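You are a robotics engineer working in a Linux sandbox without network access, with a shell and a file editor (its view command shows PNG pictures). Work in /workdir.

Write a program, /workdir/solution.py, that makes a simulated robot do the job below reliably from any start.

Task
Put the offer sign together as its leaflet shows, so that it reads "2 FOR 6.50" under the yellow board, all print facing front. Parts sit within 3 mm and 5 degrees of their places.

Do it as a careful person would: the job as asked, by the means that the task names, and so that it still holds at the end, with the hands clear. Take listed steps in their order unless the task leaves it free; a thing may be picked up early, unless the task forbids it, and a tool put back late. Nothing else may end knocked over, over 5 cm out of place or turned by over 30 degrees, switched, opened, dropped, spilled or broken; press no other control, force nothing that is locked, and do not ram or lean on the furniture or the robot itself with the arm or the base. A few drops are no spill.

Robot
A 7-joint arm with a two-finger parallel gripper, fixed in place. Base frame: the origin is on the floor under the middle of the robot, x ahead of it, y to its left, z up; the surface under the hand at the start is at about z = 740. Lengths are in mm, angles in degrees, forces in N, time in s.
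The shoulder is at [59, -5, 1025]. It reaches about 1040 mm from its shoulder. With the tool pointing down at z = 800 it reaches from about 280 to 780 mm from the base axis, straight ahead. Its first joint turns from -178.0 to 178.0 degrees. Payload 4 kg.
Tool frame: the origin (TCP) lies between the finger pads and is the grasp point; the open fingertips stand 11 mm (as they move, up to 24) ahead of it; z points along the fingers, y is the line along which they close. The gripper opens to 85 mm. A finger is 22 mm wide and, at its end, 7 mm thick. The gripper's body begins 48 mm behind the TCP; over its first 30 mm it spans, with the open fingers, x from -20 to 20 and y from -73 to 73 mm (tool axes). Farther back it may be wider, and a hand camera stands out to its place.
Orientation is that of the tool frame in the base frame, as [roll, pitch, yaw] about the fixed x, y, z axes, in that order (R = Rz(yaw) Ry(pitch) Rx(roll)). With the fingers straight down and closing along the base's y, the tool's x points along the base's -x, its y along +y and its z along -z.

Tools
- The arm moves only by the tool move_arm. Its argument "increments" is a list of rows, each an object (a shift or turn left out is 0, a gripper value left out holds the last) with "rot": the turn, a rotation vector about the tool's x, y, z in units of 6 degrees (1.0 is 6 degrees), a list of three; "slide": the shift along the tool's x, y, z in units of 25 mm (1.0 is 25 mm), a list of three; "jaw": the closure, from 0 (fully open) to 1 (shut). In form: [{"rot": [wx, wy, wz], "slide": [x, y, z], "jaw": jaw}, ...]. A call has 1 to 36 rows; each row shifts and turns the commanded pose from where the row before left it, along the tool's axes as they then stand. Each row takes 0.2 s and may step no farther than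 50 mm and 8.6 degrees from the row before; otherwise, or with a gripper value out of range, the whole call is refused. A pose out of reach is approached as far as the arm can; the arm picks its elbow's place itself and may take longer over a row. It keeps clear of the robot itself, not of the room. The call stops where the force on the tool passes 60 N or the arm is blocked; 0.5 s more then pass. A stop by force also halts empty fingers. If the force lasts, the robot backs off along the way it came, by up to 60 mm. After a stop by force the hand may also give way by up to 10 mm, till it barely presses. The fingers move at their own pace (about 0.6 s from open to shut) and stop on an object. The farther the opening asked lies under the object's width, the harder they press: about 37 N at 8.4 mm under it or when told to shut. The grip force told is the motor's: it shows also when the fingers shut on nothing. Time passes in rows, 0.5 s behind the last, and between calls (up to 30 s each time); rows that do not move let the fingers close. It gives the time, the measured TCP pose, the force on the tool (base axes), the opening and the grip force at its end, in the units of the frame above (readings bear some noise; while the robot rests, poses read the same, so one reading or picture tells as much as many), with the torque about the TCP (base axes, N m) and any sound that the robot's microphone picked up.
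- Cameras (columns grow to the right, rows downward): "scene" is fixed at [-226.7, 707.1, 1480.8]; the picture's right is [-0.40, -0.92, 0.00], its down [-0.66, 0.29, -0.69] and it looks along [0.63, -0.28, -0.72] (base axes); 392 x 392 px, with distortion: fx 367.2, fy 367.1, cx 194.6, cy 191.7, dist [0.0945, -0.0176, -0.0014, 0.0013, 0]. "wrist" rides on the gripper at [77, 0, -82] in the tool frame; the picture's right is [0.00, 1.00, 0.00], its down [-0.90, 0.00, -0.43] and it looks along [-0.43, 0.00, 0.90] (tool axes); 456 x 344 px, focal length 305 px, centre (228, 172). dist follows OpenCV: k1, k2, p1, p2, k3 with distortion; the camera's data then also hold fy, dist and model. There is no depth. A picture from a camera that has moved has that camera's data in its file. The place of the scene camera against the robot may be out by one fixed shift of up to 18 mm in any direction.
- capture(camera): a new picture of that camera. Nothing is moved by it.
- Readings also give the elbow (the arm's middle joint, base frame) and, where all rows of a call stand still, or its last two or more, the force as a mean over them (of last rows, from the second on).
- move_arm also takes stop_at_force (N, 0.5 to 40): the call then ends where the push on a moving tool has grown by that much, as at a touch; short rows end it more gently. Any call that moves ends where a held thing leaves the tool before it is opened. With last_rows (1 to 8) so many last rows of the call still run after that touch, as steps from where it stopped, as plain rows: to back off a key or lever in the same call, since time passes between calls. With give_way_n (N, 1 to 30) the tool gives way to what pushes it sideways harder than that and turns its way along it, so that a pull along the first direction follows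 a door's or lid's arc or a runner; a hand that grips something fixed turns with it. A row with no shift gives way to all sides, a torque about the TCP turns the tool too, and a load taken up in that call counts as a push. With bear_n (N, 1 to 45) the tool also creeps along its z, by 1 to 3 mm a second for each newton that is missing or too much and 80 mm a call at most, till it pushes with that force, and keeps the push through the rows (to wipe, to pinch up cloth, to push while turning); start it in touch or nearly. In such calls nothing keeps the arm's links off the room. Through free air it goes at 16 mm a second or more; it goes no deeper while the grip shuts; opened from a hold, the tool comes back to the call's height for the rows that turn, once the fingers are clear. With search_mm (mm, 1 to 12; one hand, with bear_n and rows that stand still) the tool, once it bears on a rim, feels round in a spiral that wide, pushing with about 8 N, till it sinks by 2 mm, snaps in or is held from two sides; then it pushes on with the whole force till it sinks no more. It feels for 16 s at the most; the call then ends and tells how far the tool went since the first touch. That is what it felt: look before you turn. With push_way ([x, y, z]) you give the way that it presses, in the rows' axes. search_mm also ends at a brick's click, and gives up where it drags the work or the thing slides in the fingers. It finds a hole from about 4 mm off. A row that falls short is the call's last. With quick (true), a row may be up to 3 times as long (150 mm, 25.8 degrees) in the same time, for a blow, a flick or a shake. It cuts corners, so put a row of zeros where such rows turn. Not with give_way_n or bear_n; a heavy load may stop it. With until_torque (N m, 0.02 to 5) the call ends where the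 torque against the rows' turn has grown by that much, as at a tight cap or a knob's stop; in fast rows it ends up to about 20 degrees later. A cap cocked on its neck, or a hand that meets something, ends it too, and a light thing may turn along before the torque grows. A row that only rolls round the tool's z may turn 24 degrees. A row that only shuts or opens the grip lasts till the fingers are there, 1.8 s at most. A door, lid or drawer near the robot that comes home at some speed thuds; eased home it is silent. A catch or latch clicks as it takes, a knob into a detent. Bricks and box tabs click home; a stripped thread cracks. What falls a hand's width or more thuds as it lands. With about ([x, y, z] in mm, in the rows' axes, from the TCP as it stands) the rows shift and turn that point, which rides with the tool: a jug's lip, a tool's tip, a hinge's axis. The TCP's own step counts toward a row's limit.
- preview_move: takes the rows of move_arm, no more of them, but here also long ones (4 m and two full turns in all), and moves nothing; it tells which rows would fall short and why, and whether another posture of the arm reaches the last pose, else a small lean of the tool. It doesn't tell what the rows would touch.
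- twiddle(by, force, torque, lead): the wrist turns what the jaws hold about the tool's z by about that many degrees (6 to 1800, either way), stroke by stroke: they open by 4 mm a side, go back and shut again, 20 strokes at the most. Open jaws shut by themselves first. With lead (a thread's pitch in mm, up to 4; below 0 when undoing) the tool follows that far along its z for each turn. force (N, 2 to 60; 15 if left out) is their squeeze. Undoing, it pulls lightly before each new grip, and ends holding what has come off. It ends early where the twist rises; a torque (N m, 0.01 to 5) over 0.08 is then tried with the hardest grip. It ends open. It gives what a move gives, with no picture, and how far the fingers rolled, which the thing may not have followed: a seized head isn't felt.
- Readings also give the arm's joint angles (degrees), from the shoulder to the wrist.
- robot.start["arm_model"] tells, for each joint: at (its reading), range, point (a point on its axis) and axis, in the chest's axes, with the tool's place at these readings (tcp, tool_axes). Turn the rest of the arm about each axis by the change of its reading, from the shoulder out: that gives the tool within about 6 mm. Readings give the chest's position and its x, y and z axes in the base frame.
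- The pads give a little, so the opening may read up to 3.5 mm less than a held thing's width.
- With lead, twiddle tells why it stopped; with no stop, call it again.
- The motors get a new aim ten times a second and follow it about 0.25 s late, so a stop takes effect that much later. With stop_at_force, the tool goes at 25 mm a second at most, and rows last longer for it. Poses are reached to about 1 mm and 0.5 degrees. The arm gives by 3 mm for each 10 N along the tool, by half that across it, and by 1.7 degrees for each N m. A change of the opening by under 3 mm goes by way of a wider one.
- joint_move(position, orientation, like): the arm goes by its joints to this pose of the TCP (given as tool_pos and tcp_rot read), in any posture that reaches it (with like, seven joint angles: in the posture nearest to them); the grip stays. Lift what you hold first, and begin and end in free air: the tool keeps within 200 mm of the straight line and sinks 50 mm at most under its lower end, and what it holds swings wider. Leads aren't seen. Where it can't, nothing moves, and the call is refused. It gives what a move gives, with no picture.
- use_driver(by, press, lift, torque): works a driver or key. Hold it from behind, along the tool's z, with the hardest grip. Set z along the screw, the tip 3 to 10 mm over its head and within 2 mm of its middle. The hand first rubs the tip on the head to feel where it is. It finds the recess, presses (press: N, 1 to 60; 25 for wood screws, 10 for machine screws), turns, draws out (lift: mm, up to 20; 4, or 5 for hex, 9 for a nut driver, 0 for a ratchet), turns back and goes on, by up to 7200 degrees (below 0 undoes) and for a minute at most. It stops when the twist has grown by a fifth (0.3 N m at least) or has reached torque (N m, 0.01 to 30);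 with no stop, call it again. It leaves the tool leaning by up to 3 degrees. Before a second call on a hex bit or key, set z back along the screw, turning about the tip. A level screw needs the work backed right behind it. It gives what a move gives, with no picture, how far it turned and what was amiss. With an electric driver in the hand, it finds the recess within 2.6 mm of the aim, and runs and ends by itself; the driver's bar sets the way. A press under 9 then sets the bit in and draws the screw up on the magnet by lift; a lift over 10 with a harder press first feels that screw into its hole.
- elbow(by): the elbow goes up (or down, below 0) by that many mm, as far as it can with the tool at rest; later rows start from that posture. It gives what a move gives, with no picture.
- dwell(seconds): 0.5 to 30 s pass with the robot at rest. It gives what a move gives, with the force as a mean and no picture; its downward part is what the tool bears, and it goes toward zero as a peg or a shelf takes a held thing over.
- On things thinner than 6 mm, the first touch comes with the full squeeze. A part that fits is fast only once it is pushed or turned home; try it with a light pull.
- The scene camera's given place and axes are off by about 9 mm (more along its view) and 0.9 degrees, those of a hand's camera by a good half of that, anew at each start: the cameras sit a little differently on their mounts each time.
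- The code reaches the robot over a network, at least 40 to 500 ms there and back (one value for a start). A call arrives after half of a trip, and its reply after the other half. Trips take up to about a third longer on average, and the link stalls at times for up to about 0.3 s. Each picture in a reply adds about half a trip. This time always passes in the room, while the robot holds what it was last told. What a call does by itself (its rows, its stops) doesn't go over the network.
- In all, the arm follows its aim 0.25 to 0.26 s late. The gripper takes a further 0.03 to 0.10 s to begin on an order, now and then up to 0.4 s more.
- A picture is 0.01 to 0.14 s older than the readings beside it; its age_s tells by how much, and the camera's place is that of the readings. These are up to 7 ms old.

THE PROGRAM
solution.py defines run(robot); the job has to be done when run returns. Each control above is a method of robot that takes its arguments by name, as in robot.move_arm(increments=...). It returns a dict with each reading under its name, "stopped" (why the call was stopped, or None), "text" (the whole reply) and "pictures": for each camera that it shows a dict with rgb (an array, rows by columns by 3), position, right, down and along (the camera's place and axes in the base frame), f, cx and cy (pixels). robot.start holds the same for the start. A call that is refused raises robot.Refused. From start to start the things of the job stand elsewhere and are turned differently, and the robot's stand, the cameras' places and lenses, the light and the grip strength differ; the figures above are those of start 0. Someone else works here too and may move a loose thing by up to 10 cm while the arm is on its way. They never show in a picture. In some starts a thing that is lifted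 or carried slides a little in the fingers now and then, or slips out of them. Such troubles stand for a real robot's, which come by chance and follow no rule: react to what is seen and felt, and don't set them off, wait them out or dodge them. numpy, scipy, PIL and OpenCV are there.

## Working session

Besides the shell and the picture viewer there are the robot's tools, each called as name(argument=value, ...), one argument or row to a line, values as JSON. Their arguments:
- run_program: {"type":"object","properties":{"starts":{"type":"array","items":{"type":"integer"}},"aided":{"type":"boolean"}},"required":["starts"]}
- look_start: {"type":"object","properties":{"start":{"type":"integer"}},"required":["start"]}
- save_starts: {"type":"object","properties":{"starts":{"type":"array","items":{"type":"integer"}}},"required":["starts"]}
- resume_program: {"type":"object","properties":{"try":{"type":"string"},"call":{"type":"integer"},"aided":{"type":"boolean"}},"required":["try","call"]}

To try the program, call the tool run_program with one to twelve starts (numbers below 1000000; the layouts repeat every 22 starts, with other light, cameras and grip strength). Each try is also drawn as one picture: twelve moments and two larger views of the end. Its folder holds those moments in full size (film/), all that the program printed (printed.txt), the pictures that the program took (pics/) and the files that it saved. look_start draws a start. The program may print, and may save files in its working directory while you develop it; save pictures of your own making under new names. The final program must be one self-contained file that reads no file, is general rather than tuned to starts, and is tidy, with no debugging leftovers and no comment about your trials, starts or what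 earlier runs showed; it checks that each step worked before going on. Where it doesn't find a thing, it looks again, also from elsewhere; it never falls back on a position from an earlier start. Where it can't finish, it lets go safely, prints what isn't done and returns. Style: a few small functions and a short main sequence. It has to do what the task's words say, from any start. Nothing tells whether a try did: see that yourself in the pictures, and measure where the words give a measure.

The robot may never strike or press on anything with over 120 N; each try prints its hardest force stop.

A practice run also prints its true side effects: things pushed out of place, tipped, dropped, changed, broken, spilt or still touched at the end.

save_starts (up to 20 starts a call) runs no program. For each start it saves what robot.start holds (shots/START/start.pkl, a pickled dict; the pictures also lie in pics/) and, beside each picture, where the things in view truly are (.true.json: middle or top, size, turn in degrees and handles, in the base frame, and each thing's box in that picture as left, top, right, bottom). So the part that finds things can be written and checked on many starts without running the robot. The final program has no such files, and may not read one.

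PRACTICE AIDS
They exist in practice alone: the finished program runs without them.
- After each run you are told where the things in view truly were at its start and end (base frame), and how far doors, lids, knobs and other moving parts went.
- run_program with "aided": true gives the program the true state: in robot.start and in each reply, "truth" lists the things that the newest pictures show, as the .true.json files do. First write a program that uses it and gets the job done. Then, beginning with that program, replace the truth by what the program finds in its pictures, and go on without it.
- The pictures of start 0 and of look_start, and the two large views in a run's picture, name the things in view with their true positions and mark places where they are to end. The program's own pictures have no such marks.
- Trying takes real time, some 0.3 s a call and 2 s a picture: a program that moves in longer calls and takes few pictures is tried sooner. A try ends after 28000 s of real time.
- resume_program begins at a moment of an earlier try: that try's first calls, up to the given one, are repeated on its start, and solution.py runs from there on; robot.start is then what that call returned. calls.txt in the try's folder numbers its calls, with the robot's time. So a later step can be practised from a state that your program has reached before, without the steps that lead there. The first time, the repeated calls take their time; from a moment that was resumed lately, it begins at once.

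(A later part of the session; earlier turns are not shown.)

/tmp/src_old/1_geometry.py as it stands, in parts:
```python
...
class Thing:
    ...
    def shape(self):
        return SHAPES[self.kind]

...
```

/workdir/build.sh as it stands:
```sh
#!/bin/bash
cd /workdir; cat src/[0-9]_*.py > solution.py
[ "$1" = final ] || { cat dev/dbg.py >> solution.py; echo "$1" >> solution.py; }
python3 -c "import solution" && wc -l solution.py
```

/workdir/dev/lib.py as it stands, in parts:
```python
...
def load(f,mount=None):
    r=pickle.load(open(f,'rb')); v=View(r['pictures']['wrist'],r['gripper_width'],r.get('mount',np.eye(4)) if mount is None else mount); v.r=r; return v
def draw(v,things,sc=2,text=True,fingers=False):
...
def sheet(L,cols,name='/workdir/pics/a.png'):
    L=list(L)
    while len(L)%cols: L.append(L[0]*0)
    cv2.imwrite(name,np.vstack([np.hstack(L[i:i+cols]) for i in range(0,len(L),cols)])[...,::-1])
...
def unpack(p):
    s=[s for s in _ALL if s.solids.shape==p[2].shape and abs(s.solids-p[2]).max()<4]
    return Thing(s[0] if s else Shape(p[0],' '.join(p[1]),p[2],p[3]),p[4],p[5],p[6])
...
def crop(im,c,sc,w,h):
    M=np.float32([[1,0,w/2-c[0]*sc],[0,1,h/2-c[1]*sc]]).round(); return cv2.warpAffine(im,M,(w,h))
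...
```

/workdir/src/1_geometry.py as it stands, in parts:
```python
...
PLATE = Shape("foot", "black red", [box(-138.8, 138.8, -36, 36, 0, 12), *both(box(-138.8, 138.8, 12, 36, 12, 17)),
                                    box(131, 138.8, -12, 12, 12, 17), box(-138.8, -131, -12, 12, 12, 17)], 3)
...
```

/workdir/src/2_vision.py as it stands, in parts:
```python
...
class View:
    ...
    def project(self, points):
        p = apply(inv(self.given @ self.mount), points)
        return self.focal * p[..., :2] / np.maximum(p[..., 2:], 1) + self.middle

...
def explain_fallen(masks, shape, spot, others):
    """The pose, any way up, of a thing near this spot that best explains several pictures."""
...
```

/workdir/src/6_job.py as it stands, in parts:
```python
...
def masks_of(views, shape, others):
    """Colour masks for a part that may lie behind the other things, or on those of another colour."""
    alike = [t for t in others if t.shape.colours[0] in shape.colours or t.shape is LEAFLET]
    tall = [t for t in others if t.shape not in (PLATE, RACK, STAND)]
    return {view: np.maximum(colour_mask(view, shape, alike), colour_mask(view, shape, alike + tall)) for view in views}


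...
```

```bash
cd /workdir; cat src/6_job.py
```

```text
# ---------------------------------------------------------------- finding the next part

def inspect(bench, thing):
    """Measure a standing block or end piece from close by, and read its print."""
    sides = bearing(-thing.T[:, 1]) + np.array([-20, 20, -45, 45])
    view = bench.look_at(thing.centre, sides, (35, 25, 17, 0, -20), 220)
    seen = explain(view, BLOCKS if thing.shape in BLOCKS else [END], view.project(thing.centre), bench.around(thing))
    if seen.score < SURE and thing.score > CERTAIN and not bench.fresh:
        raise Trouble(f"a {thing.shape.name} is not where it was")
    seen = read_block(view, seen) if thing.shape in BLOCKS and seen.score > CERTAIN else seen
    bench.update(thing, seen)
    return seen


def locate_block(bench, step):
    unread = [t for t in bench.all(*BLOCKS) if t.text in (None, step.name)]
    for block in sorted(unread, key=lambda t: (not t.text, t.shape is not step.shape, bearing(t.centre))):
        for _ in range(2):
            block = block if block.text else inspect(bench, block)
        if block.text == step.name:
            return block


def locate_end(bench, step):
    for end in bench.all(END):
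        end = inspect(bench, end)
        if end.score > CERTAIN:
            return end


def track_post(view, post, span, others):
    """Measure a standing post, and which way its groove faces."""
    return best(track(view, post.turned(spin(yaw)), span, others, post.T @ up(15)) for yaw in range(0, 360, 90))


def locate_post(bench, step):
    rack = bench.the(RACK)
    side = bearing(rack.centre - bench.arm.shoulder)
    view = bench.look_at(rack.centre + (0, 0, 50), side + np.array([150, -150]), away=250)
    rack = bench.measure(view, rack, flat(5, 3))
    posts = [track_post(view, post.moved(rack.T), (0.6, 0.6, 0, 2, 2, 4), [rack]) for post in POSTS_IN_RACK]
    bench.things = bench.around(*bench.all(POST)) + [post for post in posts if post.score > SURE]
    return next(iter(bench.all(POST)), None)


def locate_board(bench, step):
    full = bench.the(FULL_STAND)
    view = bench.look_at(full.centre, [bench.near_side(full)], away=330)
    full = bench.measure(view, full, flat(5, 2))
    stand = Thing(STAND, full.T)
    board = track(view, BOARD_IN_STAND.moved(full.T), (5, 0.5, 0, 2, 0, 0.3), [stand], full.T @ up(14))
    board = read_board(view, board, spin(180))
    bench.update(full, stand, board)
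    return board


def locate_in_joint(bench, step):
    """The part, if two pictures show it in or just above its place."""
    sign, views = bench.the(bench.sign), []
    for side, slant in (bench.near_side(sign), 35), (bearing(sign.T[:, 0]), 15):
        part, sides = Thing(step.shape, sign.T @ step.place), side + np.array([0, 25, -25, 180])
        views.append(bench.look_at(part.centre, sides, (slant, slant - 10), 190 + step.shape.size.max() / 2))
    sign = bench.measure(views[1], sign, flat(8, 2), part.T, [part])
    part = Thing(step.shape, sign.T @ step.place)
    part = (track_post if step.shape is POST else track)(views[0], part, (6, 0.4, 8, 0.5, 1, 1.5), bench.things)
    part = fit(part, views, pose(part.centre), (1, 1, 1, 1, 1, 1), bench.things)
    if part.score > SURE:
        bench.things.append(read_board(views[0], part, spin(180)) if step.shape is BOARD else part)
        return bench.things[-1]


def read_fallen(bench, views, part):
    """Tell a fallen part's front from its back. A board that topples keeps its ends where they were."""
    views = sorted(views, key=lambda view: abs(facing(view, part)))
    if part.shape is BOARD:
        swapped = bench.left and part.T[:, 0] @ bench.left.T[:, 0] < 0
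        return read_board(views[-1], part.turned(spin(180)) if swapped else part, DOWN)
    for view in views if part.shape in BLOCKS else ():
        part = read_block(view, part)
    return part


def doubtful(bench, shape):
    """Things noted as standing on the table that might really be the fallen part."""
    return [t for t in bench.all(*DOVETAILED) if t.shape.name == shape.name and not t.text
            and (t.score < CERTAIN or all(norm(t.centre - old.centre) > 8 for old in bench.before))]


def surroundings(bench, shape):
    """All other things, the sign as its single parts."""
    sign = bench.the(bench.sign)
    parts = [part.moved(sign.T) for part in [Thing(PLATE, pose()), *bench.seated]]
    return bench.around(sign, *doubtful(bench, shape)) + parts


def masks_of(views, shape, others):
    """Colour masks for a part that may lie behind the other things, or on those of another colour."""
    alike = [t for t in others if t.shape.colours[0] in shape.colours or t.shape is LEAFLET]
    tall = [t for t in others if t.shape not in (PLATE, RACK, STAND)]
    return {view: np.maximum(colour_mask(view, shape, alike), colour_mask(view, shape, alike + tall)) for view in views}


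def examine(bench, step, spot):
    """The part, however it lies, if pictures from four sides show it near this spot."""
    shape, others, side = step.shape, surroundings(bench, step.shape), bearing(spot - bench.arm.shoulder)
    views = [bench.look_at(spot, [side + turn], (35, 25, 12, 0), 190 + 0.7 * shape.size.max())
             for turn in (-135, -45, 45, 135)]
    part = read_fallen(bench, views, explain_fallen(masks_of(views, shape, others), shape, spot, others))
    right = part.text == step.name if part.text or shape in BLOCKS and part.upright else True
    if right and part.score > SURE:
        same = [t for t in doubtful(bench, shape) if distance(t.centre[None], part.solids) < 10]
        bench.things = bench.around(*same) + [part]
        return part


def locate_fallen(bench, step):
    masks = masks_of(bench.views, step.shape, surroundings(bench, step.shape))
    for spot in patches(masks, step.shape, (bench.left or bench.the(bench.sign)).centre)[:3]:
        part = examine(bench, step, spot)
        if part:
            return part


def locate(bench, step):
    for way in (locate_in_joint, locate_fallen, step.locate) if bench.left else (step.locate, locate_fallen):
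        part = way(bench, step)
        if part:
            return part
    raise Trouble(f'the part "{step.name}" is not to be found')


# ---------------------------------------------------------------- handling

Grasp = namedtuple("Grasp", "T width cost")
Approach = namedtuple("Approach", "cost T opening")
Way = namedtuple("Way", "cost action")
BACK = up(-55)
SKEWS = list(product((0, -11, 11), (0, -15, 15, -30, 30), (0, -20, 20)))
SIDES = [spin(180), pose(), spin(90), spin(270), pose(turn=(90, 0, 0)), pose(turn=(-90, 0, 0))]


@lru_cache(None)
def grasps(shape):
    """Tool poses in the part's axes. The first is from its top, with the camera over its tongue."""
    points = {POST: [(0, 0, z) for z in (81, 50, 95, 15)], BOARD: [(x, 0, 54) for x in (0, -45, 45, -90, 90)]}
    points, found = points.get(shape, [(0, 0, 26)]), []
    for point, side, lean, depth in product(points, SIDES, [*range(0, 360, 15), -9, 9], (6, 1, -3)):
        across = abs(side[:3, 1]) > 0.5
        width = TENON if point[2] < 20 else shape.size[across][0]
        if shape.size[across] < OPEN and depth + shape.size.min() / 2 > 2:
            tips = pose(np.where(across, shape.centre, point)) @ side @ DOWN @ pose(turn=(0, lean, 0)) @ up(depth)
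            T = tips @ up(-fingertip(width))
            if distance(shape.points, hand_at(T, width).solids[4:]).min() > 0:
                found.append(Grasp(T, width, 1 + (6 - depth) / 10 + 0.3 * (not across[1]) + points.index(point) / 3))
    return found


def approach(bench, part, where, grasp, askew=False, lift=40):
    """The easiest way to this grasp with the part at that pose; its cost is infinite where there is none."""
    ways, pivot = [Approach(np.inf, None, None)], up(fingertip(grasp.width) - 12)
    for shift, roll, yaw in SKEWS if askew else SKEWS[:15:3] if grasp.width < 5 else SKEWS[:1]:
        T, skew = where @ grasp.T, abs(roll) + abs(yaw)
        if shift or skew:
            T = pose(shift * T[:3, 0] * (1, 1, 0)) @ T @ pivot @ pose(turn=(roll, 0, yaw)) @ inv(pivot)
        span = grasp.width + 0.55 * skew
        if T[2, 2] > -0.45 or span > OPEN - 5:
            continue
        height = min(hand_at(T, span).height, hand_at(T, span + 9).height)
        if height > 0.1 and all(map(bench.arm.reaches, (T, T @ BACK, up(lift) @ T))):
            gap = bench.clearance([hand_at(on_way, span + 9) for on_way in (T, T @ up(-28), up(lift) @ T)], part)
            cost = grasp.cost + 6 * (1 + T[2, 2]) + (abs(shift) + skew) / 10 + ramp(gap, 12, 0) + ramp(height, 2, 0)
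            ways += [Approach(cost, T, span + (9 if skew else np.clip(6 + gap, 9, 18)))] * int(gap > 1.5)
    return min(ways, key=lambda way: way.cost)


def free_spots(bench, part):
    """A few roomy, bare places amid the things seen on the table, and so away from its edge."""
    area = cv2.convexHull(np.float32(np.vstack(bench.area)))
    others = np.vstack([thing.points[:, :2] for thing in bench.things if thing is not part])
    patch = np.mgrid[-4:5, -4:5, :1].reshape(3, -1).T
    patch = patch[norm(patch, axis=1) < 4.2] * (part.shape.size.max() / 8 + 2)
    rated, spots = [], []
    for turn, radius in product(range(-45, 46, 3), range(400, 661, 20)):
        spot = apply(bench.ahead @ spin(turn), (radius, 0, 0))
        margin, room = cv2.pointPolygonTest(area, tuple(spot[:2]), True), norm(others - spot[:2], axis=1).min()
        bare, seen = np.sum([[sample(mask, view.project(spot + patch)[None]).sum()
                              for mask in (view.masks["table"], view.free)] for view in bench.views], 0)
        if margin > 10 and bare > 0.8 * seen and room > patch.max() + 5:
            rated.append((min(room, 100) + min(margin, 60) / 2 - norm(spot - part.centre) / 20, tuple(spot)))
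    for _, spot in sorted(rated, reverse=True):
        if all(norm(other - spot) > 70 for other in spots):
            spots.append(np.array(spot))
    return spots[:4]


def attitudes(shape):
    """The turns with which the shape stands firmly, and those with which it lies."""
    lying = [(90, 0, 0), (-90, 0, 0), (0, 90, 0), (0, -90, 0)]
    return ([(0, 0, 0)], lying[:3]) if shape in DOVETAILED else ([], lying if shape is POST else lying[:2])


def rests(bench, part, turns):
    """Poses of the part on the table, tipped by each of these turns. The board lies overhanging the rack."""
    turns = [spin(yaw) @ pose(turn=turn) for turn, yaw in product(turns, range(0, 360, 30))]
    if part.shape is not BOARD:
        return [on_table(part.shape, spot, turn).T for spot, turn in product(free_spots(bench, part), turns)]
    return [rack.T @ up(RACK.size[2] - TABLE) @ on_table(BOARD, turn[:3, 2] * (RACK.size / 2 - 10), turn).T
            for rack, turn in product(bench.all(RACK), turns)]


def easiest_rest(bench, part, grasp):
    goals = rests(bench, part, sum(attitudes(part.shape), []))
    costs = [approach(bench, part, goal, grasp).cost for goal in goals]
    if min(costs, default=np.inf) == np.inf:
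        raise Trouble(f"there is no room to put the {part.shape.name} down")
    return goals[np.argmin(costs)]


def way_in(bench, step, part, grasp):
    """The easiest way to set the part in with this grasp. If that leaves it turned, it is taken again."""
    ways = [Way(np.inf, None)]
    if part.shape not in DOVETAILED or grasp is grasps(part.shape)[0]:
        for yaw in {POST: (0, 90, -90, 180), BOARD: (0, 180)}.get(part.shape, [0]):
            place = step.place @ spin(yaw)
            cost = approach(bench, part, bench.the(bench.sign).T @ place, grasp, lift=step.depth + HOVER).cost
            ways.append(Way(cost + 4 * bool(yaw), partial(insert, bench, step._replace(place=place))))
    return min(ways, key=lambda way: way.cost)


def plan(bench, step, part, first):
    """Given the first cost of each grasp: which one to take, and whether to set the part in or down with it."""
    shape, stops = part.shape, []
    ways = [way_in(bench, step, part, grasp) for grasp in grasps(shape)]
    for turns in [], *attitudes(shape):
        for goal in rests(bench, part, turns) if turns else ():
            stops.append((goal, np.array([approach(bench, part, goal, grasp).cost for grasp in grasps(shape)])))
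        for goal, costs in stops * 2:
            onward = min(costs + [way.cost for way in ways]) + norm(goal - part.T, axis=0) @ (0.1, 0, 0, 0.002)
            ways = [way if way.cost <= cost else Way(cost, partial(set_aside, bench, step, goal))
                    for way, cost in zip(ways, costs + onward)]
        total = np.add(first, [way.cost for way in ways])
        if total.min() < np.inf:
            return total.argmin(), ways[total.argmin()].action
    raise Trouble(f"the {shape.name} cannot be handled where it is")


def pick(bench, part, grasp, way):
    arm, aim = bench.arm, inv(part.T) @ way.T
    arm.grip(way.opening)
    bench.travel(way.T @ BACK)
    span = (0, 3, 0, 0, 0, 0.3) if part.shape is BOARD and part.upright else flat(3, 3)
    part = bench.measure(bench.snap(), part, span, pose(part.centre) @ spin(bearing(part.T[:, 0])))
    arm.go(part.T @ aim, stop_at_force=4)
    arm.grip(0)
    if not grasp.width - 2.5 < arm.opening < way.opening - 4:
        raise Trouble(f"the fingers missed the {part.shape.name}")
    off = inv(arm.tool) @ part.T @ grasp.T
    bench.update(part)
    bench.held = [replace(part, T=pose(off[:3, 3] * (1, 0, 1), turn_of(off) * (0, 1, 0)) @ inv(grasp.T))]
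    bench.grasp, bench.before, bench.fresh = grasp, list(bench.things), False
    arm.go(up(40) @ arm.aim, stop_at_force=15)


def take(bench, step, part):
    """Pick the part up and return what to do with it. Where it is hemmed in, it is taken askew and laid free."""
    choice = grasps(part.shape)
    ways = [approach(bench, part, part.T, grasp) for grasp in choice]
    if min(way.cost for way in ways) < np.inf:
        index, action = plan(bench, step, part, [way.cost for way in ways])
    else:
        ways = [approach(bench, part, part.T, grasp, askew=True) for grasp in choice]
        index = np.argmin([way.cost for way in ways])
        if ways[index].cost == np.inf:
            raise Trouble(f"the fingers cannot get at the {part.shape.name}")
        action = partial(set_aside, bench, step, easiest_rest(bench, part, choice[index]))
    pick(bench, part, choice[index], ways[index])
    return action


def look_in_hand(bench):
    """Take a picture, and measure from it how the part now sits in the fingers."""
    if not bench.holding():
        raise Trouble("the part has slipped out of the fingers")
    view, tool, part = bench.snap(), bench.arm.tool, bench.held[0]
    if part.shape is not BOARD:
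        seen = track(view, part.moved(tool), (10, 0.3, 16, 0.2, 6, 0.2), frame=tool)
        bench.held = [seen.moved(inv(tool)) if seen.score > 0.3 else part]
    return view


def release(bench):
    arm, width = bench.arm, bench.grasp.width
    bench.left = bench.held.pop().moved(arm.tool)
    arm.grip(width + np.clip(6 + bench.clearance([hand_at(arm.tool, width + 9)]), 9, 18))
    arm.go(arm.aim @ BACK, step=10)


def set_down(bench, goal):
    bench.travel(up(35) @ goal @ bench.grasp.T)
    look_in_hand(bench)
    bench.arm.move(up(-4) @ goal @ inv(bench.held[0].T), step=2, stop_at_force=3)
    if (bench.arm.tool @ bench.held[0].T - goal)[2, 3] > 14:
        raise Trouble("something is in the way on the table")
    release(bench)


def set_aside(bench, step, goal):
    """Put the held part down for a new grasp. Returns it if it lies; standing, it is found like any other."""
    set_down(bench, goal)
    if not bench.left.upright:
        return examine(bench, step, bench.left.centre)
    bench.things, bench.left = bench.things + [replace(bench.left, T=goal)], None


# ---------------------------------------------------------------- assembly

Step = namedtuple("Step", "name shape locate place mates depth")
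HOVER = 20


def leaflet_steps():
    """place is on the foot, mates are the parts that take this one, depth is how far it slides in."""
    x = -102.9
    for index, name in enumerate(("2", "FOR", "6.", "5", "0", "end piece")):
        shape = SHAPE_OF.get(name, END)
        half = shape.solids[..., 0].max()
        yield Step(name, shape, locate_end if shape is END else locate_block, pose((x + 0.3 + half, 0, 12)), [index], 50)
        x += 0.3 + 2 * half
    yield Step("left post", POST, locate_post, pose((-118.9, 0, 32)), [0], 30)
    yield Step("right post", POST, locate_post, pose((118.9, 0, 32), (0, 0, 180)), [6], 30)
    yield Step("board", BOARD, locate_board, up(74), [7, 8], 63)


def sight_joint(bench, step):
    """With the part over its joint: its seat, and how far the joint's mouth lies off that."""
    aside = pose((70, 50, 0)) if step.shape is BOARD else pose()
    over = up(step.depth + HOVER) @ bench.the(bench.sign).T @ step.place @ inv(bench.held[0].T)
    bench.travel(bench.arm.raised(min(over @ aside, over @ DOWN @ aside @ DOWN, key=lambda T: norm(bench.arm.wrist(T))), 0))
    view, sign = look_in_hand(bench), bench.the(bench.sign)
    sign = bench.measure(view, sign, flat(4, 1.5), sign.T @ step.place)
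    parts, shifts = [part.moved(sign.T) for part in bench.seated], []
    for mate in [parts[index] for index in step.mates]:
        others = bench.around(sign) + [part for part in parts if part is not mate] + [Thing(PLATE, sign.T)]
        shifts.append(fit(mate, [view], sign.T, flat(0.5, 0), others).centre - mate.centre)
    return sign.T @ step.place, pose(np.mean(shifts, axis=0))


def enter(bench, step):
    """Dab the held part on its joint, in a widening spiral, till it goes in. Returns its seat."""
    arm = bench.arm
    play, spread = (0.5, 0.35) if step.shape in DOVETAILED else (0, 0.8)
    for count in range(14):
        seat, shift = sight_joint(bench, step)
        offset = apply(spin(137.5 * count), (spread * np.sqrt(count), 0, step.depth)) + (play, 0, 0)
        mouth = shift @ seat @ pose(offset) @ inv(bench.held[0].T)
        arm.go(up(HOVER - 2) @ mouth, step=10)
        if all(arm.move(up(z) @ mouth, step=pace, stop_at_force=4) for z, pace in ((4, 3), (-12, 1.2))):
            if (arm.tool - mouth)[:, 3] @ seat[:, 0] < 1.7 or step.shape not in DOVETAILED:
                return seat
        arm.go(up(HOVER) @ mouth, step=4)
    raise Trouble(f"the {step.shape.name} does not enter its joint")


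def insert(bench, step):
    """Slide the held part home and let go. Returns the part as it is then seen."""
    arm, seat = bench.arm, enter(bench, step)
    for snug in (0, 1.5) if step.shape in DOVETAILED else (0, 0):
        home = seat @ pose((-snug, 0, 0)) @ inv(bench.held[0].T)
        arm.move(up(9) @ home, step=4, stop_at_force=10)
        arm.move(up(-6) @ home, step=1.2, stop_at_force=8)
        if (arm.tool - home)[2, 3] < 3:
            break
    release(bench)
    return locate_in_joint(bench, step)


def in_place(bench, step, part):
    place = Thing(step.shape, bench.the(bench.sign).T @ step.place)
    return norm(part.centre - place.centre) < 3 and norm(turn_of(inv(place.T) @ part.T)) < 5


def set_in(bench, step):
    """Handle the step's part till it is seen in its place; from then on it belongs to the sign."""
    part = None
    if bench.held:
        first = [0 if grasp is bench.grasp else np.inf for grasp in grasps(step.shape)]
        part = plan(bench, step, bench.held[0].moved(bench.arm.tool), first)[1]()
    for _ in range(6):
        part = part or locate(bench, step)
        if in_place(bench, step, part):
            break
        part = take(bench, step, part)()
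    else:
        raise Trouble(f"the {step.shape.name} does not stay in its place")
    sign = bench.the(bench.sign)
    bench.seated.append(Thing(step.shape, step.place))
    bench.sign, bench.grasp, bench.left = joined(PLATE, *bench.seated), None, None
    bench.things = bench.around(sign, part) + [Thing(bench.sign, sign.T)]


def back_off(bench):
    if not bench.holding():
        bench.arm.grip(bench.arm.opening + 10)
    bench.arm.move(bench.arm.raised(bench.arm.aim, max(bench.arm.aim[2, 3], TABLE + 150)), stop_at_force=15)


def persist(bench, action, *arguments):
    """Do the action; where it goes wrong, look at the table again, from other places, and retry."""
    for attempt in range(6):
        try:
            if attempt or not bench.things:
                back_off(bench)
                bench.survey(2 * attempt * (-1) ** attempt)
            return action(bench, *arguments)
        except (Trouble, bench.robot.Refused) as trouble:
            last = trouble
    raise Trouble(last)


def withdraw(bench):
    """Put down whatever is still held, and take the hand clear."""
    if bench.holding():
        set_down(bench, easiest_rest(bench, bench.held[0].moved(bench.arm.tool), bench.grasp))
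    bench.travel(bench.overview(0, 27))


def run(robot):
    bench, steps = Bench(robot), list(leaflet_steps())
    try:
        persist(bench, Bench.calibrate)
        while steps:
            persist(bench, set_in, steps[0])
            steps.pop(0)
    except Trouble as trouble:
        print(f"Not set in: {', '.join(step.name for step in steps)}. Reason: {trouble}.")
    try:
        persist(bench, withdraw)
    except Trouble as trouble:
        print(f"The hand is not clear: {trouble}.")
```

```bash
cd /workdir; cat dev/dbg.py; cat dev/brief.sh; cat dev/show.py; cat dev/real.py; cat dev/lib.py; ls; ls dev
```

```text
# ================================================================ development only
import pickle as _pk, time as _tm
np.set_printoptions(precision=2, suppress=True, linewidth=200)
_LOG = open('log.txt', 'w') if __name__ != 'solution' else None
def _p(*a): print(*a, file=_LOG, flush=True)
_S = dict(n=0, bench=None, log=[])
def _nm(t): return (t.text or t.shape.name + ('%d' % (t.shape.size[0] - 5) if t.shape.name == 'block' else ''))
def _d(T): return '%s %s' % (T[:3, 3].round(1), turn_of(T).round(1))
def _pack(t): return (t.shape.name, t.shape.colours, t.shape.solids, t.shape.step, t.T.copy(), t.score, t.text)
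def _wrap(owner, name, after=None, before=None):
    f = owner[name] if isinstance(owner, dict) else getattr(owner, name)
    def g(*a, **k):
        if before: before(*a, **k)
        r = f(*a, **k)
        if after: after(r, *a, **k)
        return r
    if isinstance(owner, dict): owner[name] = g
    else: setattr(owner, name, g)
def _snap(self):
    r = self.robot.capture(camera="wrist"); _S['n'] += 1
    d = {**self.arm.reply, **r, 'mount': self.mount, 'things': [_pack(t) for t in self.things], 'held': [_pack(t.moved(self.arm.tool)) for t in self.held], 'ahead': self.ahead}
    _pk.dump(d, open('v%03d.pkl' % _S['n'], 'wb'))
    v = View(r["pictures"]["wrist"], self.arm.opening, self.mount); v.n = _S['n']
    _p('  [pic %d call %d t=%.0f]' % (_S['n'], _S.get('calls', 0), self.arm.reply['clock']), 'q', np.array(self.arm.reply['joint angles']).round())
    return v
Bench.snap = _snap
def _moved(r, self, *goals, **k):
    e = inv(goals[-1]) @ self.tool
    if not r or k.get('stop_at_force') or norm(e[:3, 3]) > 4:
        _p('  move', r, k, 'err', _d(e), 'F', self.reply['ft_force'], 'Tq', self.reply['ft_torque'], 'w', self.reply['gripper_width'], (self.reply['stopped'] or '').replace('the force on the tool changed by as much as was asked','touch').split('; the comm')[0], 'call', _S.get('calls'))
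_wrap(Arm, 'move', _moved)
_wrap(Bench, 'survey', lambda r, s, *a, **k: _p('SURVEY', '; '.join('%s %s %.0f %.2f' % (_nm(t), t.centre.round()[:2], bearing(t.T[:, 0]), t.score) for t in s.things)))
_wrap(globals(), 'fit_mount', lambda r, v, *a, **k: _p('MOUNT', _d(r[1]), 'score %.2f' % r[0].score, 'foot', _d(r[0].T)))
def _fitlog(tag):
    def f(r, view, thing, *a, **k):
        if _S.get('quiet'): return
        v = view[0] if isinstance(view, list) else view
        _S['log'].append((v.n, tag, _pack(r)))
        _p('   ', tag, _nm(r), '%.2f' % r.score, _d(inv(thing.T) @ r.T) if isinstance(thing, Thing) and tag in ('track', 'mate') else _d(r.T))
    return f
for _n in ('track', 'explain', 'read_block', 'read_board'): _wrap(globals(), _n, _fitlog(_n))
for _n in ('find', 'fit_mount'): _wrap(globals(), _n, lambda *a, **k: _S.update(quiet=False), lambda *a, **k: _S.update(quiet=True))
_wrap(globals(), 'set_in', lambda r, b, s: (_p('DONE', s.name), _S.update(done=_S['calls'])), lambda b, s: (_S.update(step=s), _p('STEP', s.name, 'call', _S['calls'])))
_wrap(Bench, 'calibrate', lambda r, b: _p('MOUNT2', _d(b.mount)))
_wrap(globals(), 'plan', lambda r, b, s, t, f: _p('  PLAN', _nm(t), _d(t.T), 'w%.0f c%.1f ->' % (grasps(t.shape)[r[0]].width, f[r[0]]), r[1].func.__qualname__, _d(r[1].args[2]) if len(r[1].args) > 2 else 'joint %.0f' % bearing(r[1].args[1].place[:, 0])))
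def _picked(r, b, t, g, w):
    _p('  PICKED', _nm(t), 'grasp', _d(g.T), 'skew', _d(inv(t.T @ g.T) @ w.T), 'w', b.arm.opening, b.arm.reply['grasp_force'])
    if _S['step'].name in _DROPS: _DROPS.remove(_S['step'].name); _S['drop'] = True
_wrap(globals(), 'pick', _picked)
_wrap(globals(), 'sight_joint', lambda r, b, s: _p('    shift', r[0][:3, :3].T @ r[1][:3, 3]))
_wrap(globals(), 'release', before=lambda b: _p('  SEAT', _d(inv(b.the(b.sign).T @ _S['step'].place) @ b.arm.tool @ b.held[0].T)) if b.all(b.sign) else 0)
_wrap(globals(), 'locate_in_joint', lambda r, b, s: _p('  CHECK', s.name, '%.2f %s' % (r.score, _d(pose(-s.shape.centre) @ inv(b.the(b.sign).T @ s.place) @ r.T @ pose(s.shape.centre))) if r else 'absent'))
_wrap(globals(), 'patches', lambda r, m, s, n: _p('  PATCHES near', n.round(), r[:5].round().tolist()))
def _fallen(r, m, s, spot, o):
    _p('  FALLEN', _nm(r), '%.2f' % r.score, 'pics', [v.n for v in m], r.centre, 'up', r.T[2, :3])
    _S['log'] += [(v.n, 'fallen', _pack(r)) for v in m]
    _pk.dump(([v.n for v in m], _pack(r), spot, [_pack(t) for t in o]), open('fallen%03d.pkl' % _S['n'], 'wb'))
_wrap(globals(), 'explain_fallen', _fallen)
_DROPS = []
_ti = Trouble.__init__
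def _tinit(s, *a): _ti(s, *a); _p('TROUBLE', *a, 'call', _S['calls'])
Trouble.__init__ = _tinit
_KEYS = ('stopped text clock tool_pos tcp_rot ft_force ft_torque gripper_width grasp_force elbow pictures truth').split() + ['joint angles', 'mean force', 'chest position', 'chest axes']
class _Robot:
    def __init__(s, r): s._r = r
    def __getattr__(s, n):
        a = getattr(s._r, n)
        if n in ('start', 'Refused'): return a
        def f(**k):
            _S['calls'] = _S.get('calls', 0) + 1
            if _S['calls'] - _S.get('done', 0) > 330: raise RuntimeError('too many calls')
            if _S.get('drop') and n == 'move_arm' and len(k['increments']) > 6:
                rows = k['increments']; rng = np.random.default_rng(int(abs(rows[3]['slide'][0] + rows[-4]['slide'][2]) * 1e9))
                m = rng.integers(1, len(rows) - 2); rows[m]['jaw'] = max(0, 1 - (_S['w'] + 6) / 85); _S['drop'] = False
                a(increments=rows[:m + 3]); r = a(increments=[{}, {'jaw': 1}, {}]); _S['calls'] += 1
                r['stopped'] = 'INJECTED the held thing left the tool'
            else: r = a(**k)
            _S['w'] = r.get('gripper_width', _S.get('w'))
            if n in ('elbow', 'joint_move'): _p('  ' + n, np.array(r['joint angles']).round(), r['stopped'] or '')
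            extra = {x: r[x] for x in r if x not in _KEYS and not x.startswith(('joints allow', 'stops so', 'taken', 'stopped in', 'out of reach'))}
            if extra: _p('  EXTRA', n, _S['calls'], extra)
            return r
        return f
_run = run
def run(robot):
    t = _tm.process_time()
    try: _run(_Robot(robot))
    except Exception as e:
        import traceback; _p(traceback.format_exc()); print('EXC', repr(e))
    finally:
        _pk.dump(_S['log'], open('fits.pkl', 'wb'))
        _p('END cpu %.0f pics %d calls %d' % (_tm.process_time() - t, _S['n'], _S['calls']))
_SETS = None
_run2 = run
def run(robot):
    if _SETS:
        k = int(abs(robot.start['pictures']['scene']['position'][0]) * 10) % len(_SETS); _DROPS.extend(_SETS[k]); _p('DROPS', _DROPS)
    _run2(robot)
#!/bin/bash
# brief.sh START [n]
f=$(ls -d /workdir/runs/*start$1 | tail -1)/log.txt
echo "== $f"; grep -E 'TROUBLE|DONE|CHECK|PLAN|PATCH|FALLEN|EXTRA|END|MOUNT2|Error' $f | sed -E 's/ +/ /g; s/\.0([],])/\1/g; s/the arm stopped on its way/stop/; s/; the commanded pose is now the measured one//' | cut -c1-150 | head -${2:-60}
# usage: show.py scale cols run:pic[,pic..] ...   (scale>2 crops about last fit; pic with 'r' = raw)
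exec(open('/workdir/dev/lib.py').read())
sc=float(sys.argv[1]); L=[]
for a in sys.argv[3:]:
    R,ks=a.split(':'); R=sorted(glob.glob('/workdir/runs/*'+(R if '_' in R else 'start'+R)))[-1]
    F=pickle.load(open(R+'/fits.pkl','rb'))
    for k in ks.split(','):
        n=int(k.strip('rt')); v=load(R+'/v%03d.pkl'%n); T=[unpack(p) for m,tag,p in F if m==n and not tag.startswith('read')]
        if 't' in k: T=things(v)+things(v,'held')
        im=draw(v,[] if 'r' in k else T,sc,text=sc<=2)
        if sc>2: im=crop(im,v.project(min(T,key=lambda t:t.shape.size.max()).centre),sc,440,440)
        cv2.putText(im,R.split('start')[-1]+':%d'%n,(3,14),0,.5,(255,255,0)); L.append(im)
sheet(L,int(sys.argv[2]))
import sys; sys.argv=sys.argv[:1]
exec(open('/workdir/dev/drops.py').read())
def real(R,n,name):
    ns,p,spot,o=pickle.load(open(f'/workdir/runs/{R}/fallen{n:03d}.pkl','rb')); v=load(f'/workdir/runs/{R}/v{n:03d}.pkl')
    b=bench_of(int(R.split('start')[1])%22); b.views=[FV()]; part=unpack(p)
    b.things=[t for t in things(v) if norm(t.centre-part.centre)>25]+[part]; b.sign=[t.shape for t in b.things if t.shape.name=='foot'][0]
    b.area=[t.points[:,:2] for t in b.things if t.shape is not LEAFLET]
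    return b,[s for s in leaflet_steps() if s.name==name][0],part
import glob,pickle,json,time,sys,os
os.environ['OPENBLAS_NUM_THREADS']='1'
for f in sorted(glob.glob('/workdir/src/[0-9]_*.py')): exec(compile(open(f).read(),f,'exec'))
np.set_printoptions(precision=2,suppress=True,linewidth=200)
def load(f,mount=None):
    r=pickle.load(open(f,'rb')); v=View(r['pictures']['wrist'],r['gripper_width'],r.get('mount',np.eye(4)) if mount is None else mount); v.r=r; return v
def draw(v,things,sc=2,text=True,fingers=False):
    im=cv2.resize((255*(v.r['pictures']['wrist']['rgb']/255.)**.75).astype('uint8'),None,fx=sc,fy=sc,interpolation=cv2.INTER_CUBIC)
    for t in things:
        e=v.edges(t); d,w=v.nearest_steps(e,2)
        for p,ww,dd in zip(e.pixels,w,d):
            cv2.circle(im,tuple(np.round(((p+.5)*sc-.5)*16).astype(int).tolist()),8 if sc<3 else 14,(0,255,0) if ww>.4 and abs(dd)<.7 else (0,0,255),-1,cv2.LINE_AA,4)
        if text: cv2.putText(im,'%s %.2f'%((t.text or t.shape.name[-5:]),t.score),tuple((np.clip(v.project(t.centre),8,[420,340])*sc+[8,0]).astype(int).tolist()),0,.42,(255,255,255))
    if fingers:
        cs,_=cv2.findContours(cv2.resize(np.uint8(v.cover(v.fingers)),None,fx=sc,fy=sc),cv2.RETR_LIST,cv2.CHAIN_APPROX_NONE); cv2.drawContours(im,cs,-1,(255,0,255))
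    return im
def sheet(L,cols,name='/workdir/pics/a.png'):
    L=list(L)
    while len(L)%cols: L.append(L[0]*0)
    cv2.imwrite(name,np.vstack([np.hstack(L[i:i+cols]) for i in range(0,len(L),cols)])[...,::-1])
_ALL=[FIGURE,POINTED,WORD,END,TOWER,POST,BOARD,RACK,STAND,LEAFLET,FOOT,FULL_STAND]
def unpack(p):
    s=[s for s in _ALL if s.solids.shape==p[2].shape and abs(s.solids-p[2]).max()<4]
    return Thing(s[0] if s else Shape(p[0],' '.join(p[1]),p[2],p[3]),p[4],p[5],p[6])
def things(v,k='things'): return [unpack(p) for p in v.r[k]]
def crop(im,c,sc,w,h):
    M=np.float32([[1,0,w/2-c[0]*sc],[0,1,h/2-c[1]*sc]]).round(); return cv2.warpAffine(im,M,(w,h))
def d6(T): return '%s %s'%(T[:3,3].round(2),turn_of(T).round(2))

if os.path.exists('/workdir/pics/a.png'): os.remove('/workdir/pics/a.png')
bak
build.sh
dev
pics
runs
shots
solution.py
src
start0
ba.py
base.py
brief.sh
dbg.py
drops.py
ed.py
geo.py
geo2.py
kin.py
lib.py
masks.py
pecks.py
plan.py
real.py
sheet.py
show.py
slides.py
t1.py
t2.py
t3.py
t4.py
t5.py
t6.py
t7.py
t8.py
vis0.py
vs.py
x1.py
```

```bash
cd /workdir; ./build.sh; cat > dev/t9.py <<'EOF'
exec(open('/workdir/dev/lib.py').read())
L=[]
for a in sys.argv[1:]:
    R,n=a.split(':'); n=int(n)
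    ns,p,spot,o=pickle.load(open(f'/workdir/runs/{R}/fallen{n:03d}.pkl','rb'))
    views=[load(f'/workdir/runs/{R}/v{k:03d}.pkl') for k in ns]; old=unpack(p)
    def un(p):
        t=unpack(p)
        if t.shape.name=='foot' and len(t.shape.solids)==len(PLATE.solids): t.shape=PLATE
        return t
    others=[un(x) for x in o]
    t=time.time(); r=explain_fallen(masks_of(views,old.shape,others),old.shape,spot,others)
    print(a,'old %.2f'%old.score,old.centre,old.T[2,:3],'new %.2f'%r.score,r.centre,r.T[2,:3],'%.0fs'%(time.time()-t))
    for v in views: L.append(crop(draw(v,[r],3,False),v.project(r.centre),3,400,330))
sheet(L,4)
EOF
python3 dev/t9.py 019_start209:52 019_start209:73 019_start210:109 019_start208:103
```

```text
1401 solution.py
019_start209:52 old 0.39 [256.59 637.84 762.49] [-0.   -0.83  0.56] new 0.67 [256.88 638.   761.22] [-0.   -0.88  0.48] 13s
019_start209:73 old 0.29 [253.4  633.25 766.83] [0.04 0.53 0.85] new 0.63 [256.79 638.06 761.41] [-0.   -0.88  0.48] 13s
019_start210:109 old 0.54 [459.62 471.41 750.2 ] [0.92 0.39 0.04] new 0.80 [457.97 470.84 747.18] [1.   0.01 0.01] 15s
019_start208:103 old 0.49 [520.19 374.6  750.98] [0.86 0.51 0.02] new 0.79 [521.96 375.69 747.61] [ 1.   -0.02 -0.  ] 14s
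```

View /workdir/pics/a.png

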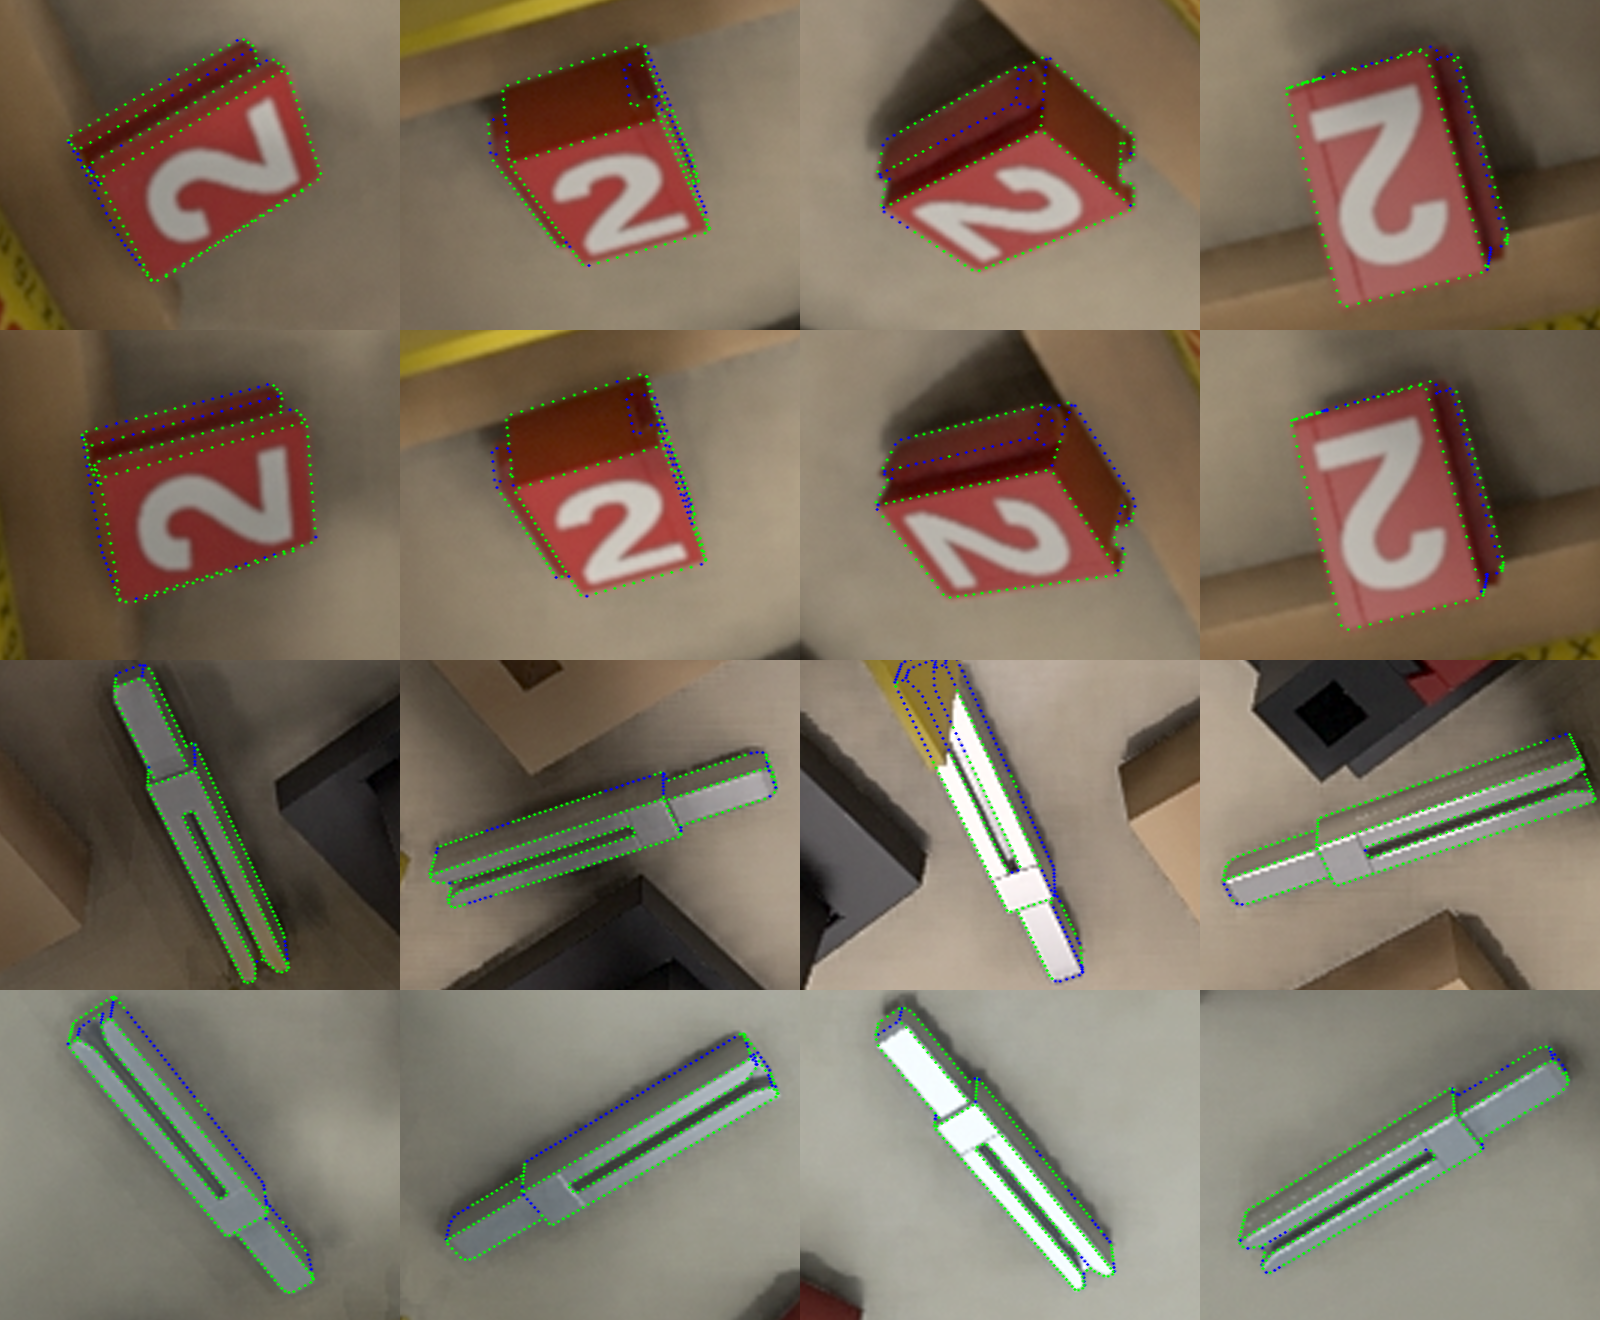

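```bash
cd /workdir; grep -nE 'PATCHES|SURVEY|TROUBLE|STEP' runs/019_start207/log.txt | cut -c1-170 | tail -22; grep -nE -B1 'SURVEY' runs/019_start207/log.txt | grep pic | cut -c1-60; echo; grep -nE 'PATCHES|SURVEY|TROUBLE|STEP' runs/019_start210/log.txt | cut -c1-170 | tail -12;  grep -nE -B1 'SURVEY' runs/019_start210/log.txt | grep pic | cut -c1-60; head -30 runs/019_start211/log.txt | cut -c1-170
```

```text
70:STEP FOR call 88
111:STEP 6. call 128
139:STEP 5 call 154
171:STEP 0 call 185
219:STEP end piece call 232
229:TROUBLE the arm stopped on its way (INJECTED the held thing left the tool) call 242
241:SURVEY foot [394. 401.] -44 0.85; stand [415. 510.] 139 0.68; leaflet [665. 620.] -46 0.00; rack [626. 402.] -40 0.67; post [606. 418.] -130 0.00; post [646. 385.] -1
242:STEP end piece call 263
249:  PATCHES near [476. 324. 844.] [[621.0, 264.0, 751.0], [391.0, 54.0, 775.0], [321.0, 174.0, 791.0], [121.0, 349.0, 775.0], [211.0, 269.0, 775.0]]
312:STEP left post call 338
330:TROUBLE the arm stopped on its way (INJECTED the held thing left the tool) call 348
342:SURVEY foot [393. 401.] -44 0.70; stand [415. 511.] 139 0.67; leaflet [666. 624.] -45 0.00; rack [626. 402.] -40 0.74; post [606. 418.] -130 0.00; post [646. 385.] -1
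343:STEP left post call 369
353:  PATCHES near [303. 485. 876.] [[208.0, 265.0, 791.0], [218.0, 845.0, 791.0], [183.0, 785.0, 815.0], [328.0, 845.0, 815.0]]
457:TROUBLE the post does not enter its joint call 479
472:SURVEY foot [393. 402.] -44 0.72; stand [415. 511.] 139 0.67; leaflet [658. 627.] -46 0.00; rack [627. 401.] -40 0.79; post [607. 418.] -130 0.00; post [647. 384.] -1
473:STEP left post call 500
546:TROUBLE the post does not enter its joint call 570
560:SURVEY foot [394. 402.] -44 0.72; stand [415. 510.] 139 0.68; leaflet [664. 621.] -46 0.00; rack [627. 400.] -40 0.79; post [607. 417.] -130 0.00; post [646. 383.] -1
561:STEP left post call 590
633:TROUBLE the post does not enter its joint call 660
637:TROUBLE the arm stopped on its way (stopped in row 19: the held thing left the tool; the commanded pose is now the measured one) call 662
13-  [pic 9 call 22 t=37] q [78. 18. -6. 72.  3. 63. -2.]
35-  [pic 24 call 57 t=135] q [82. 18. -1. 72.  0. 63.  0.]
240-  [pic 67 call 263 t=681] q [ 65.  19. -23.  71.  11.  6
341-  [pic 94 call 369 t=977] q [ 66.  19. -21.  71.   9.  6
471-  [pic 133 call 500 t=1274] q [83. 18. -5. 71.  2. 64. -
559-  [pic 156 call 590 t=1434] q [71. 18. -8. 72.  4. 64. -

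577:  PATCHES near [317. 534. 873.] [[217.0, 459.0, 743.0]]
586:TROUBLE no stand is in sight call 636
599:SURVEY foot [334. 550.] 134 0.53; stand [383. 628.] 121 0.84; leaflet [533. 741.] -51 0.00; rack [535. 462.] -54 0.81; block44 [134. 480.] -56 0.82; block34 [484. 351
600:STEP board call 658
605:TROUBLE the foot is not where it was call 663
617:SURVEY foot [304. 521.] -38 0.50; stand [384. 628.] 121 0.85; leaflet [535. 739.] -51 0.00; rack [535. 461.] 126 0.83; block44 [134. 481.] -56 0.80; block34 [483. 351
618:STEP board call 684
624:TROUBLE the foot is not where it was call 691
638:SURVEY foot [297. 518.] -46 0.51; stand [383. 628.] 121 0.88; leaflet [539. 747.] -50 0.00; rack [535. 461.] 127 0.83; block44 [134. 480.] -56 0.84; block34 [484. 351
639:STEP board call 714
644:TROUBLE the foot is not where it was call 720
645:TROUBLE the foot is not where it was call 720
12-  [pic 9 call 21 t=35] q [ 85.  20. -27.  71.  12.  64.  
31-  [pic 24 call 53 t=129] q [ 89.  19. -21.  71.   9.  64.
150-  [pic 53 call 171 t=428] q [ 87.  19. -21.  71.   9.  6
374-  [pic 103 call 387 t=1031] q [ 86.  19. -22.  71.  10. 
479-  [pic 136 call 509 t=1400] q [ 90.  19. -18.  71.   8. 
512-  [pic 152 call 553 t=1533] q [ 91.  20. -26.  70.  12. 
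598-  [pic 183 call 658 t=1841] q [ 89.  18. -13.  71.   5. 
616-  [pic 194 call 684 t=1905] q [ 88.  21. -36.  71.  17. 
637-  [pic 205 call 714 t=1979] q [88. 18. -8. 72.  3. 64. -
DROPS ['2', 'left post', 'board']
  move True {'stop_at_force': 15} err [0.1 0.  0. ] [0. 0. 0.] F [-0.2, -0.2, 0.5] Tq [0.0, -0.03, 0.0] w 85.0  call 2
  [pic 1 call 4 t=10] q [37. 19. 19. 70. -9. 65.  6.]
  [pic 2 call 6 t=13] q [47. 18. 16. 71. -6. 84.  5.]
  [pic 3 call 8 t=16] q [55. 18. 10. 70. -5. 64.  4.]
  [pic 4 call 10 t=20] q [65. 18.  7. 71. -2. 84.  2.]
  [pic 5 call 12 t=23] q [73. 18.  1. 71. -1. 64.  2.]
  [pic 6 call 14 t=26] q [81. 18. -5. 71.  2. 84. -1.]
  [pic 7 call 16 t=30] q [ 86.  19. -15.  71.   7.  64.  -4.]
  [pic 8 call 18 t=33] q [ 88.  21. -31.  70.  12.  85.  -8.]
  elbow [ 88.  21. -31.  70.  12.  85.  -8.] 
  [pic 9 call 21 t=37] q [ 88.  26. -55.  70.  29.  68. -19.]
SURVEY foot [231. 527.] 115 0.68; stand [298. 660.] 139 0.54; leaflet [514. 730.] -46 0.00; rack [496. 493.] 145 0.61; post [517. 478.] 55 0.00; post [475. 508.] 55 0.00;
  elbow [ 88.  26. -55.  70.  29.  68. -19.] 
  [pic 10 call 24 t=75] q [  64.   34.   -6.   80.    2.   65. -133.]
  [pic 11 call 26 t=80] q [ 56.  46. -27.  62.  18.  78. -53.]
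  [pic 12 call 28 t=84] q [ 56.  50. -46.  63.  35.  82.  22.]
  elbow [72. 43. -6. 64.  6. 76. 39.] 
  [pic 13 call 31 t=92] q [ 59.  37. -29.  80.  20.  67. 117.]
MOUNT [ 2.1 -0.2 10. ] [-0.4  0.2  0.2] score 0.46 foot [231.5 533.4 740. ] [  0.    0.  -65.3]
  elbow [ 63.  36. -21.  80.  16.  66. 121.] 
  [pic 14 call 34 t=97] q [77. 56. -9. 48. 10. 77. 78.]
  [pic 15 call 36 t=104] q [ 87.  56.  26.  50. -24.  78. -84.]
TROUBLE the pictures of the foot do not agree call 36
  move True {'stop_at_force': 15} err [-0.7 -0.2  1. ] [-0.   0.1 -0. ] F [-0.2, 0.4, -0.3] Tq [-0.02, 0.01, 0.02] w 85.0  call 38
  [pic 16 call 40 t=115] q [ 40.  19.  26.  71. -13.  65.   9.]
  [pic 17 call 42 t=118] q [50. 19. 23. 71. -8. 85.  7.]
  [pic 18 call 44 t=121] q [60. 19. 20. 70. -9. 65.  7.]
  [pic 19 call 46 t=125] q [68. 18. 14. 71. -5. 84.  5.]
  [pic 20 call 48 t=128] q [77. 18. 10. 71. -5. 65.  4.]
```

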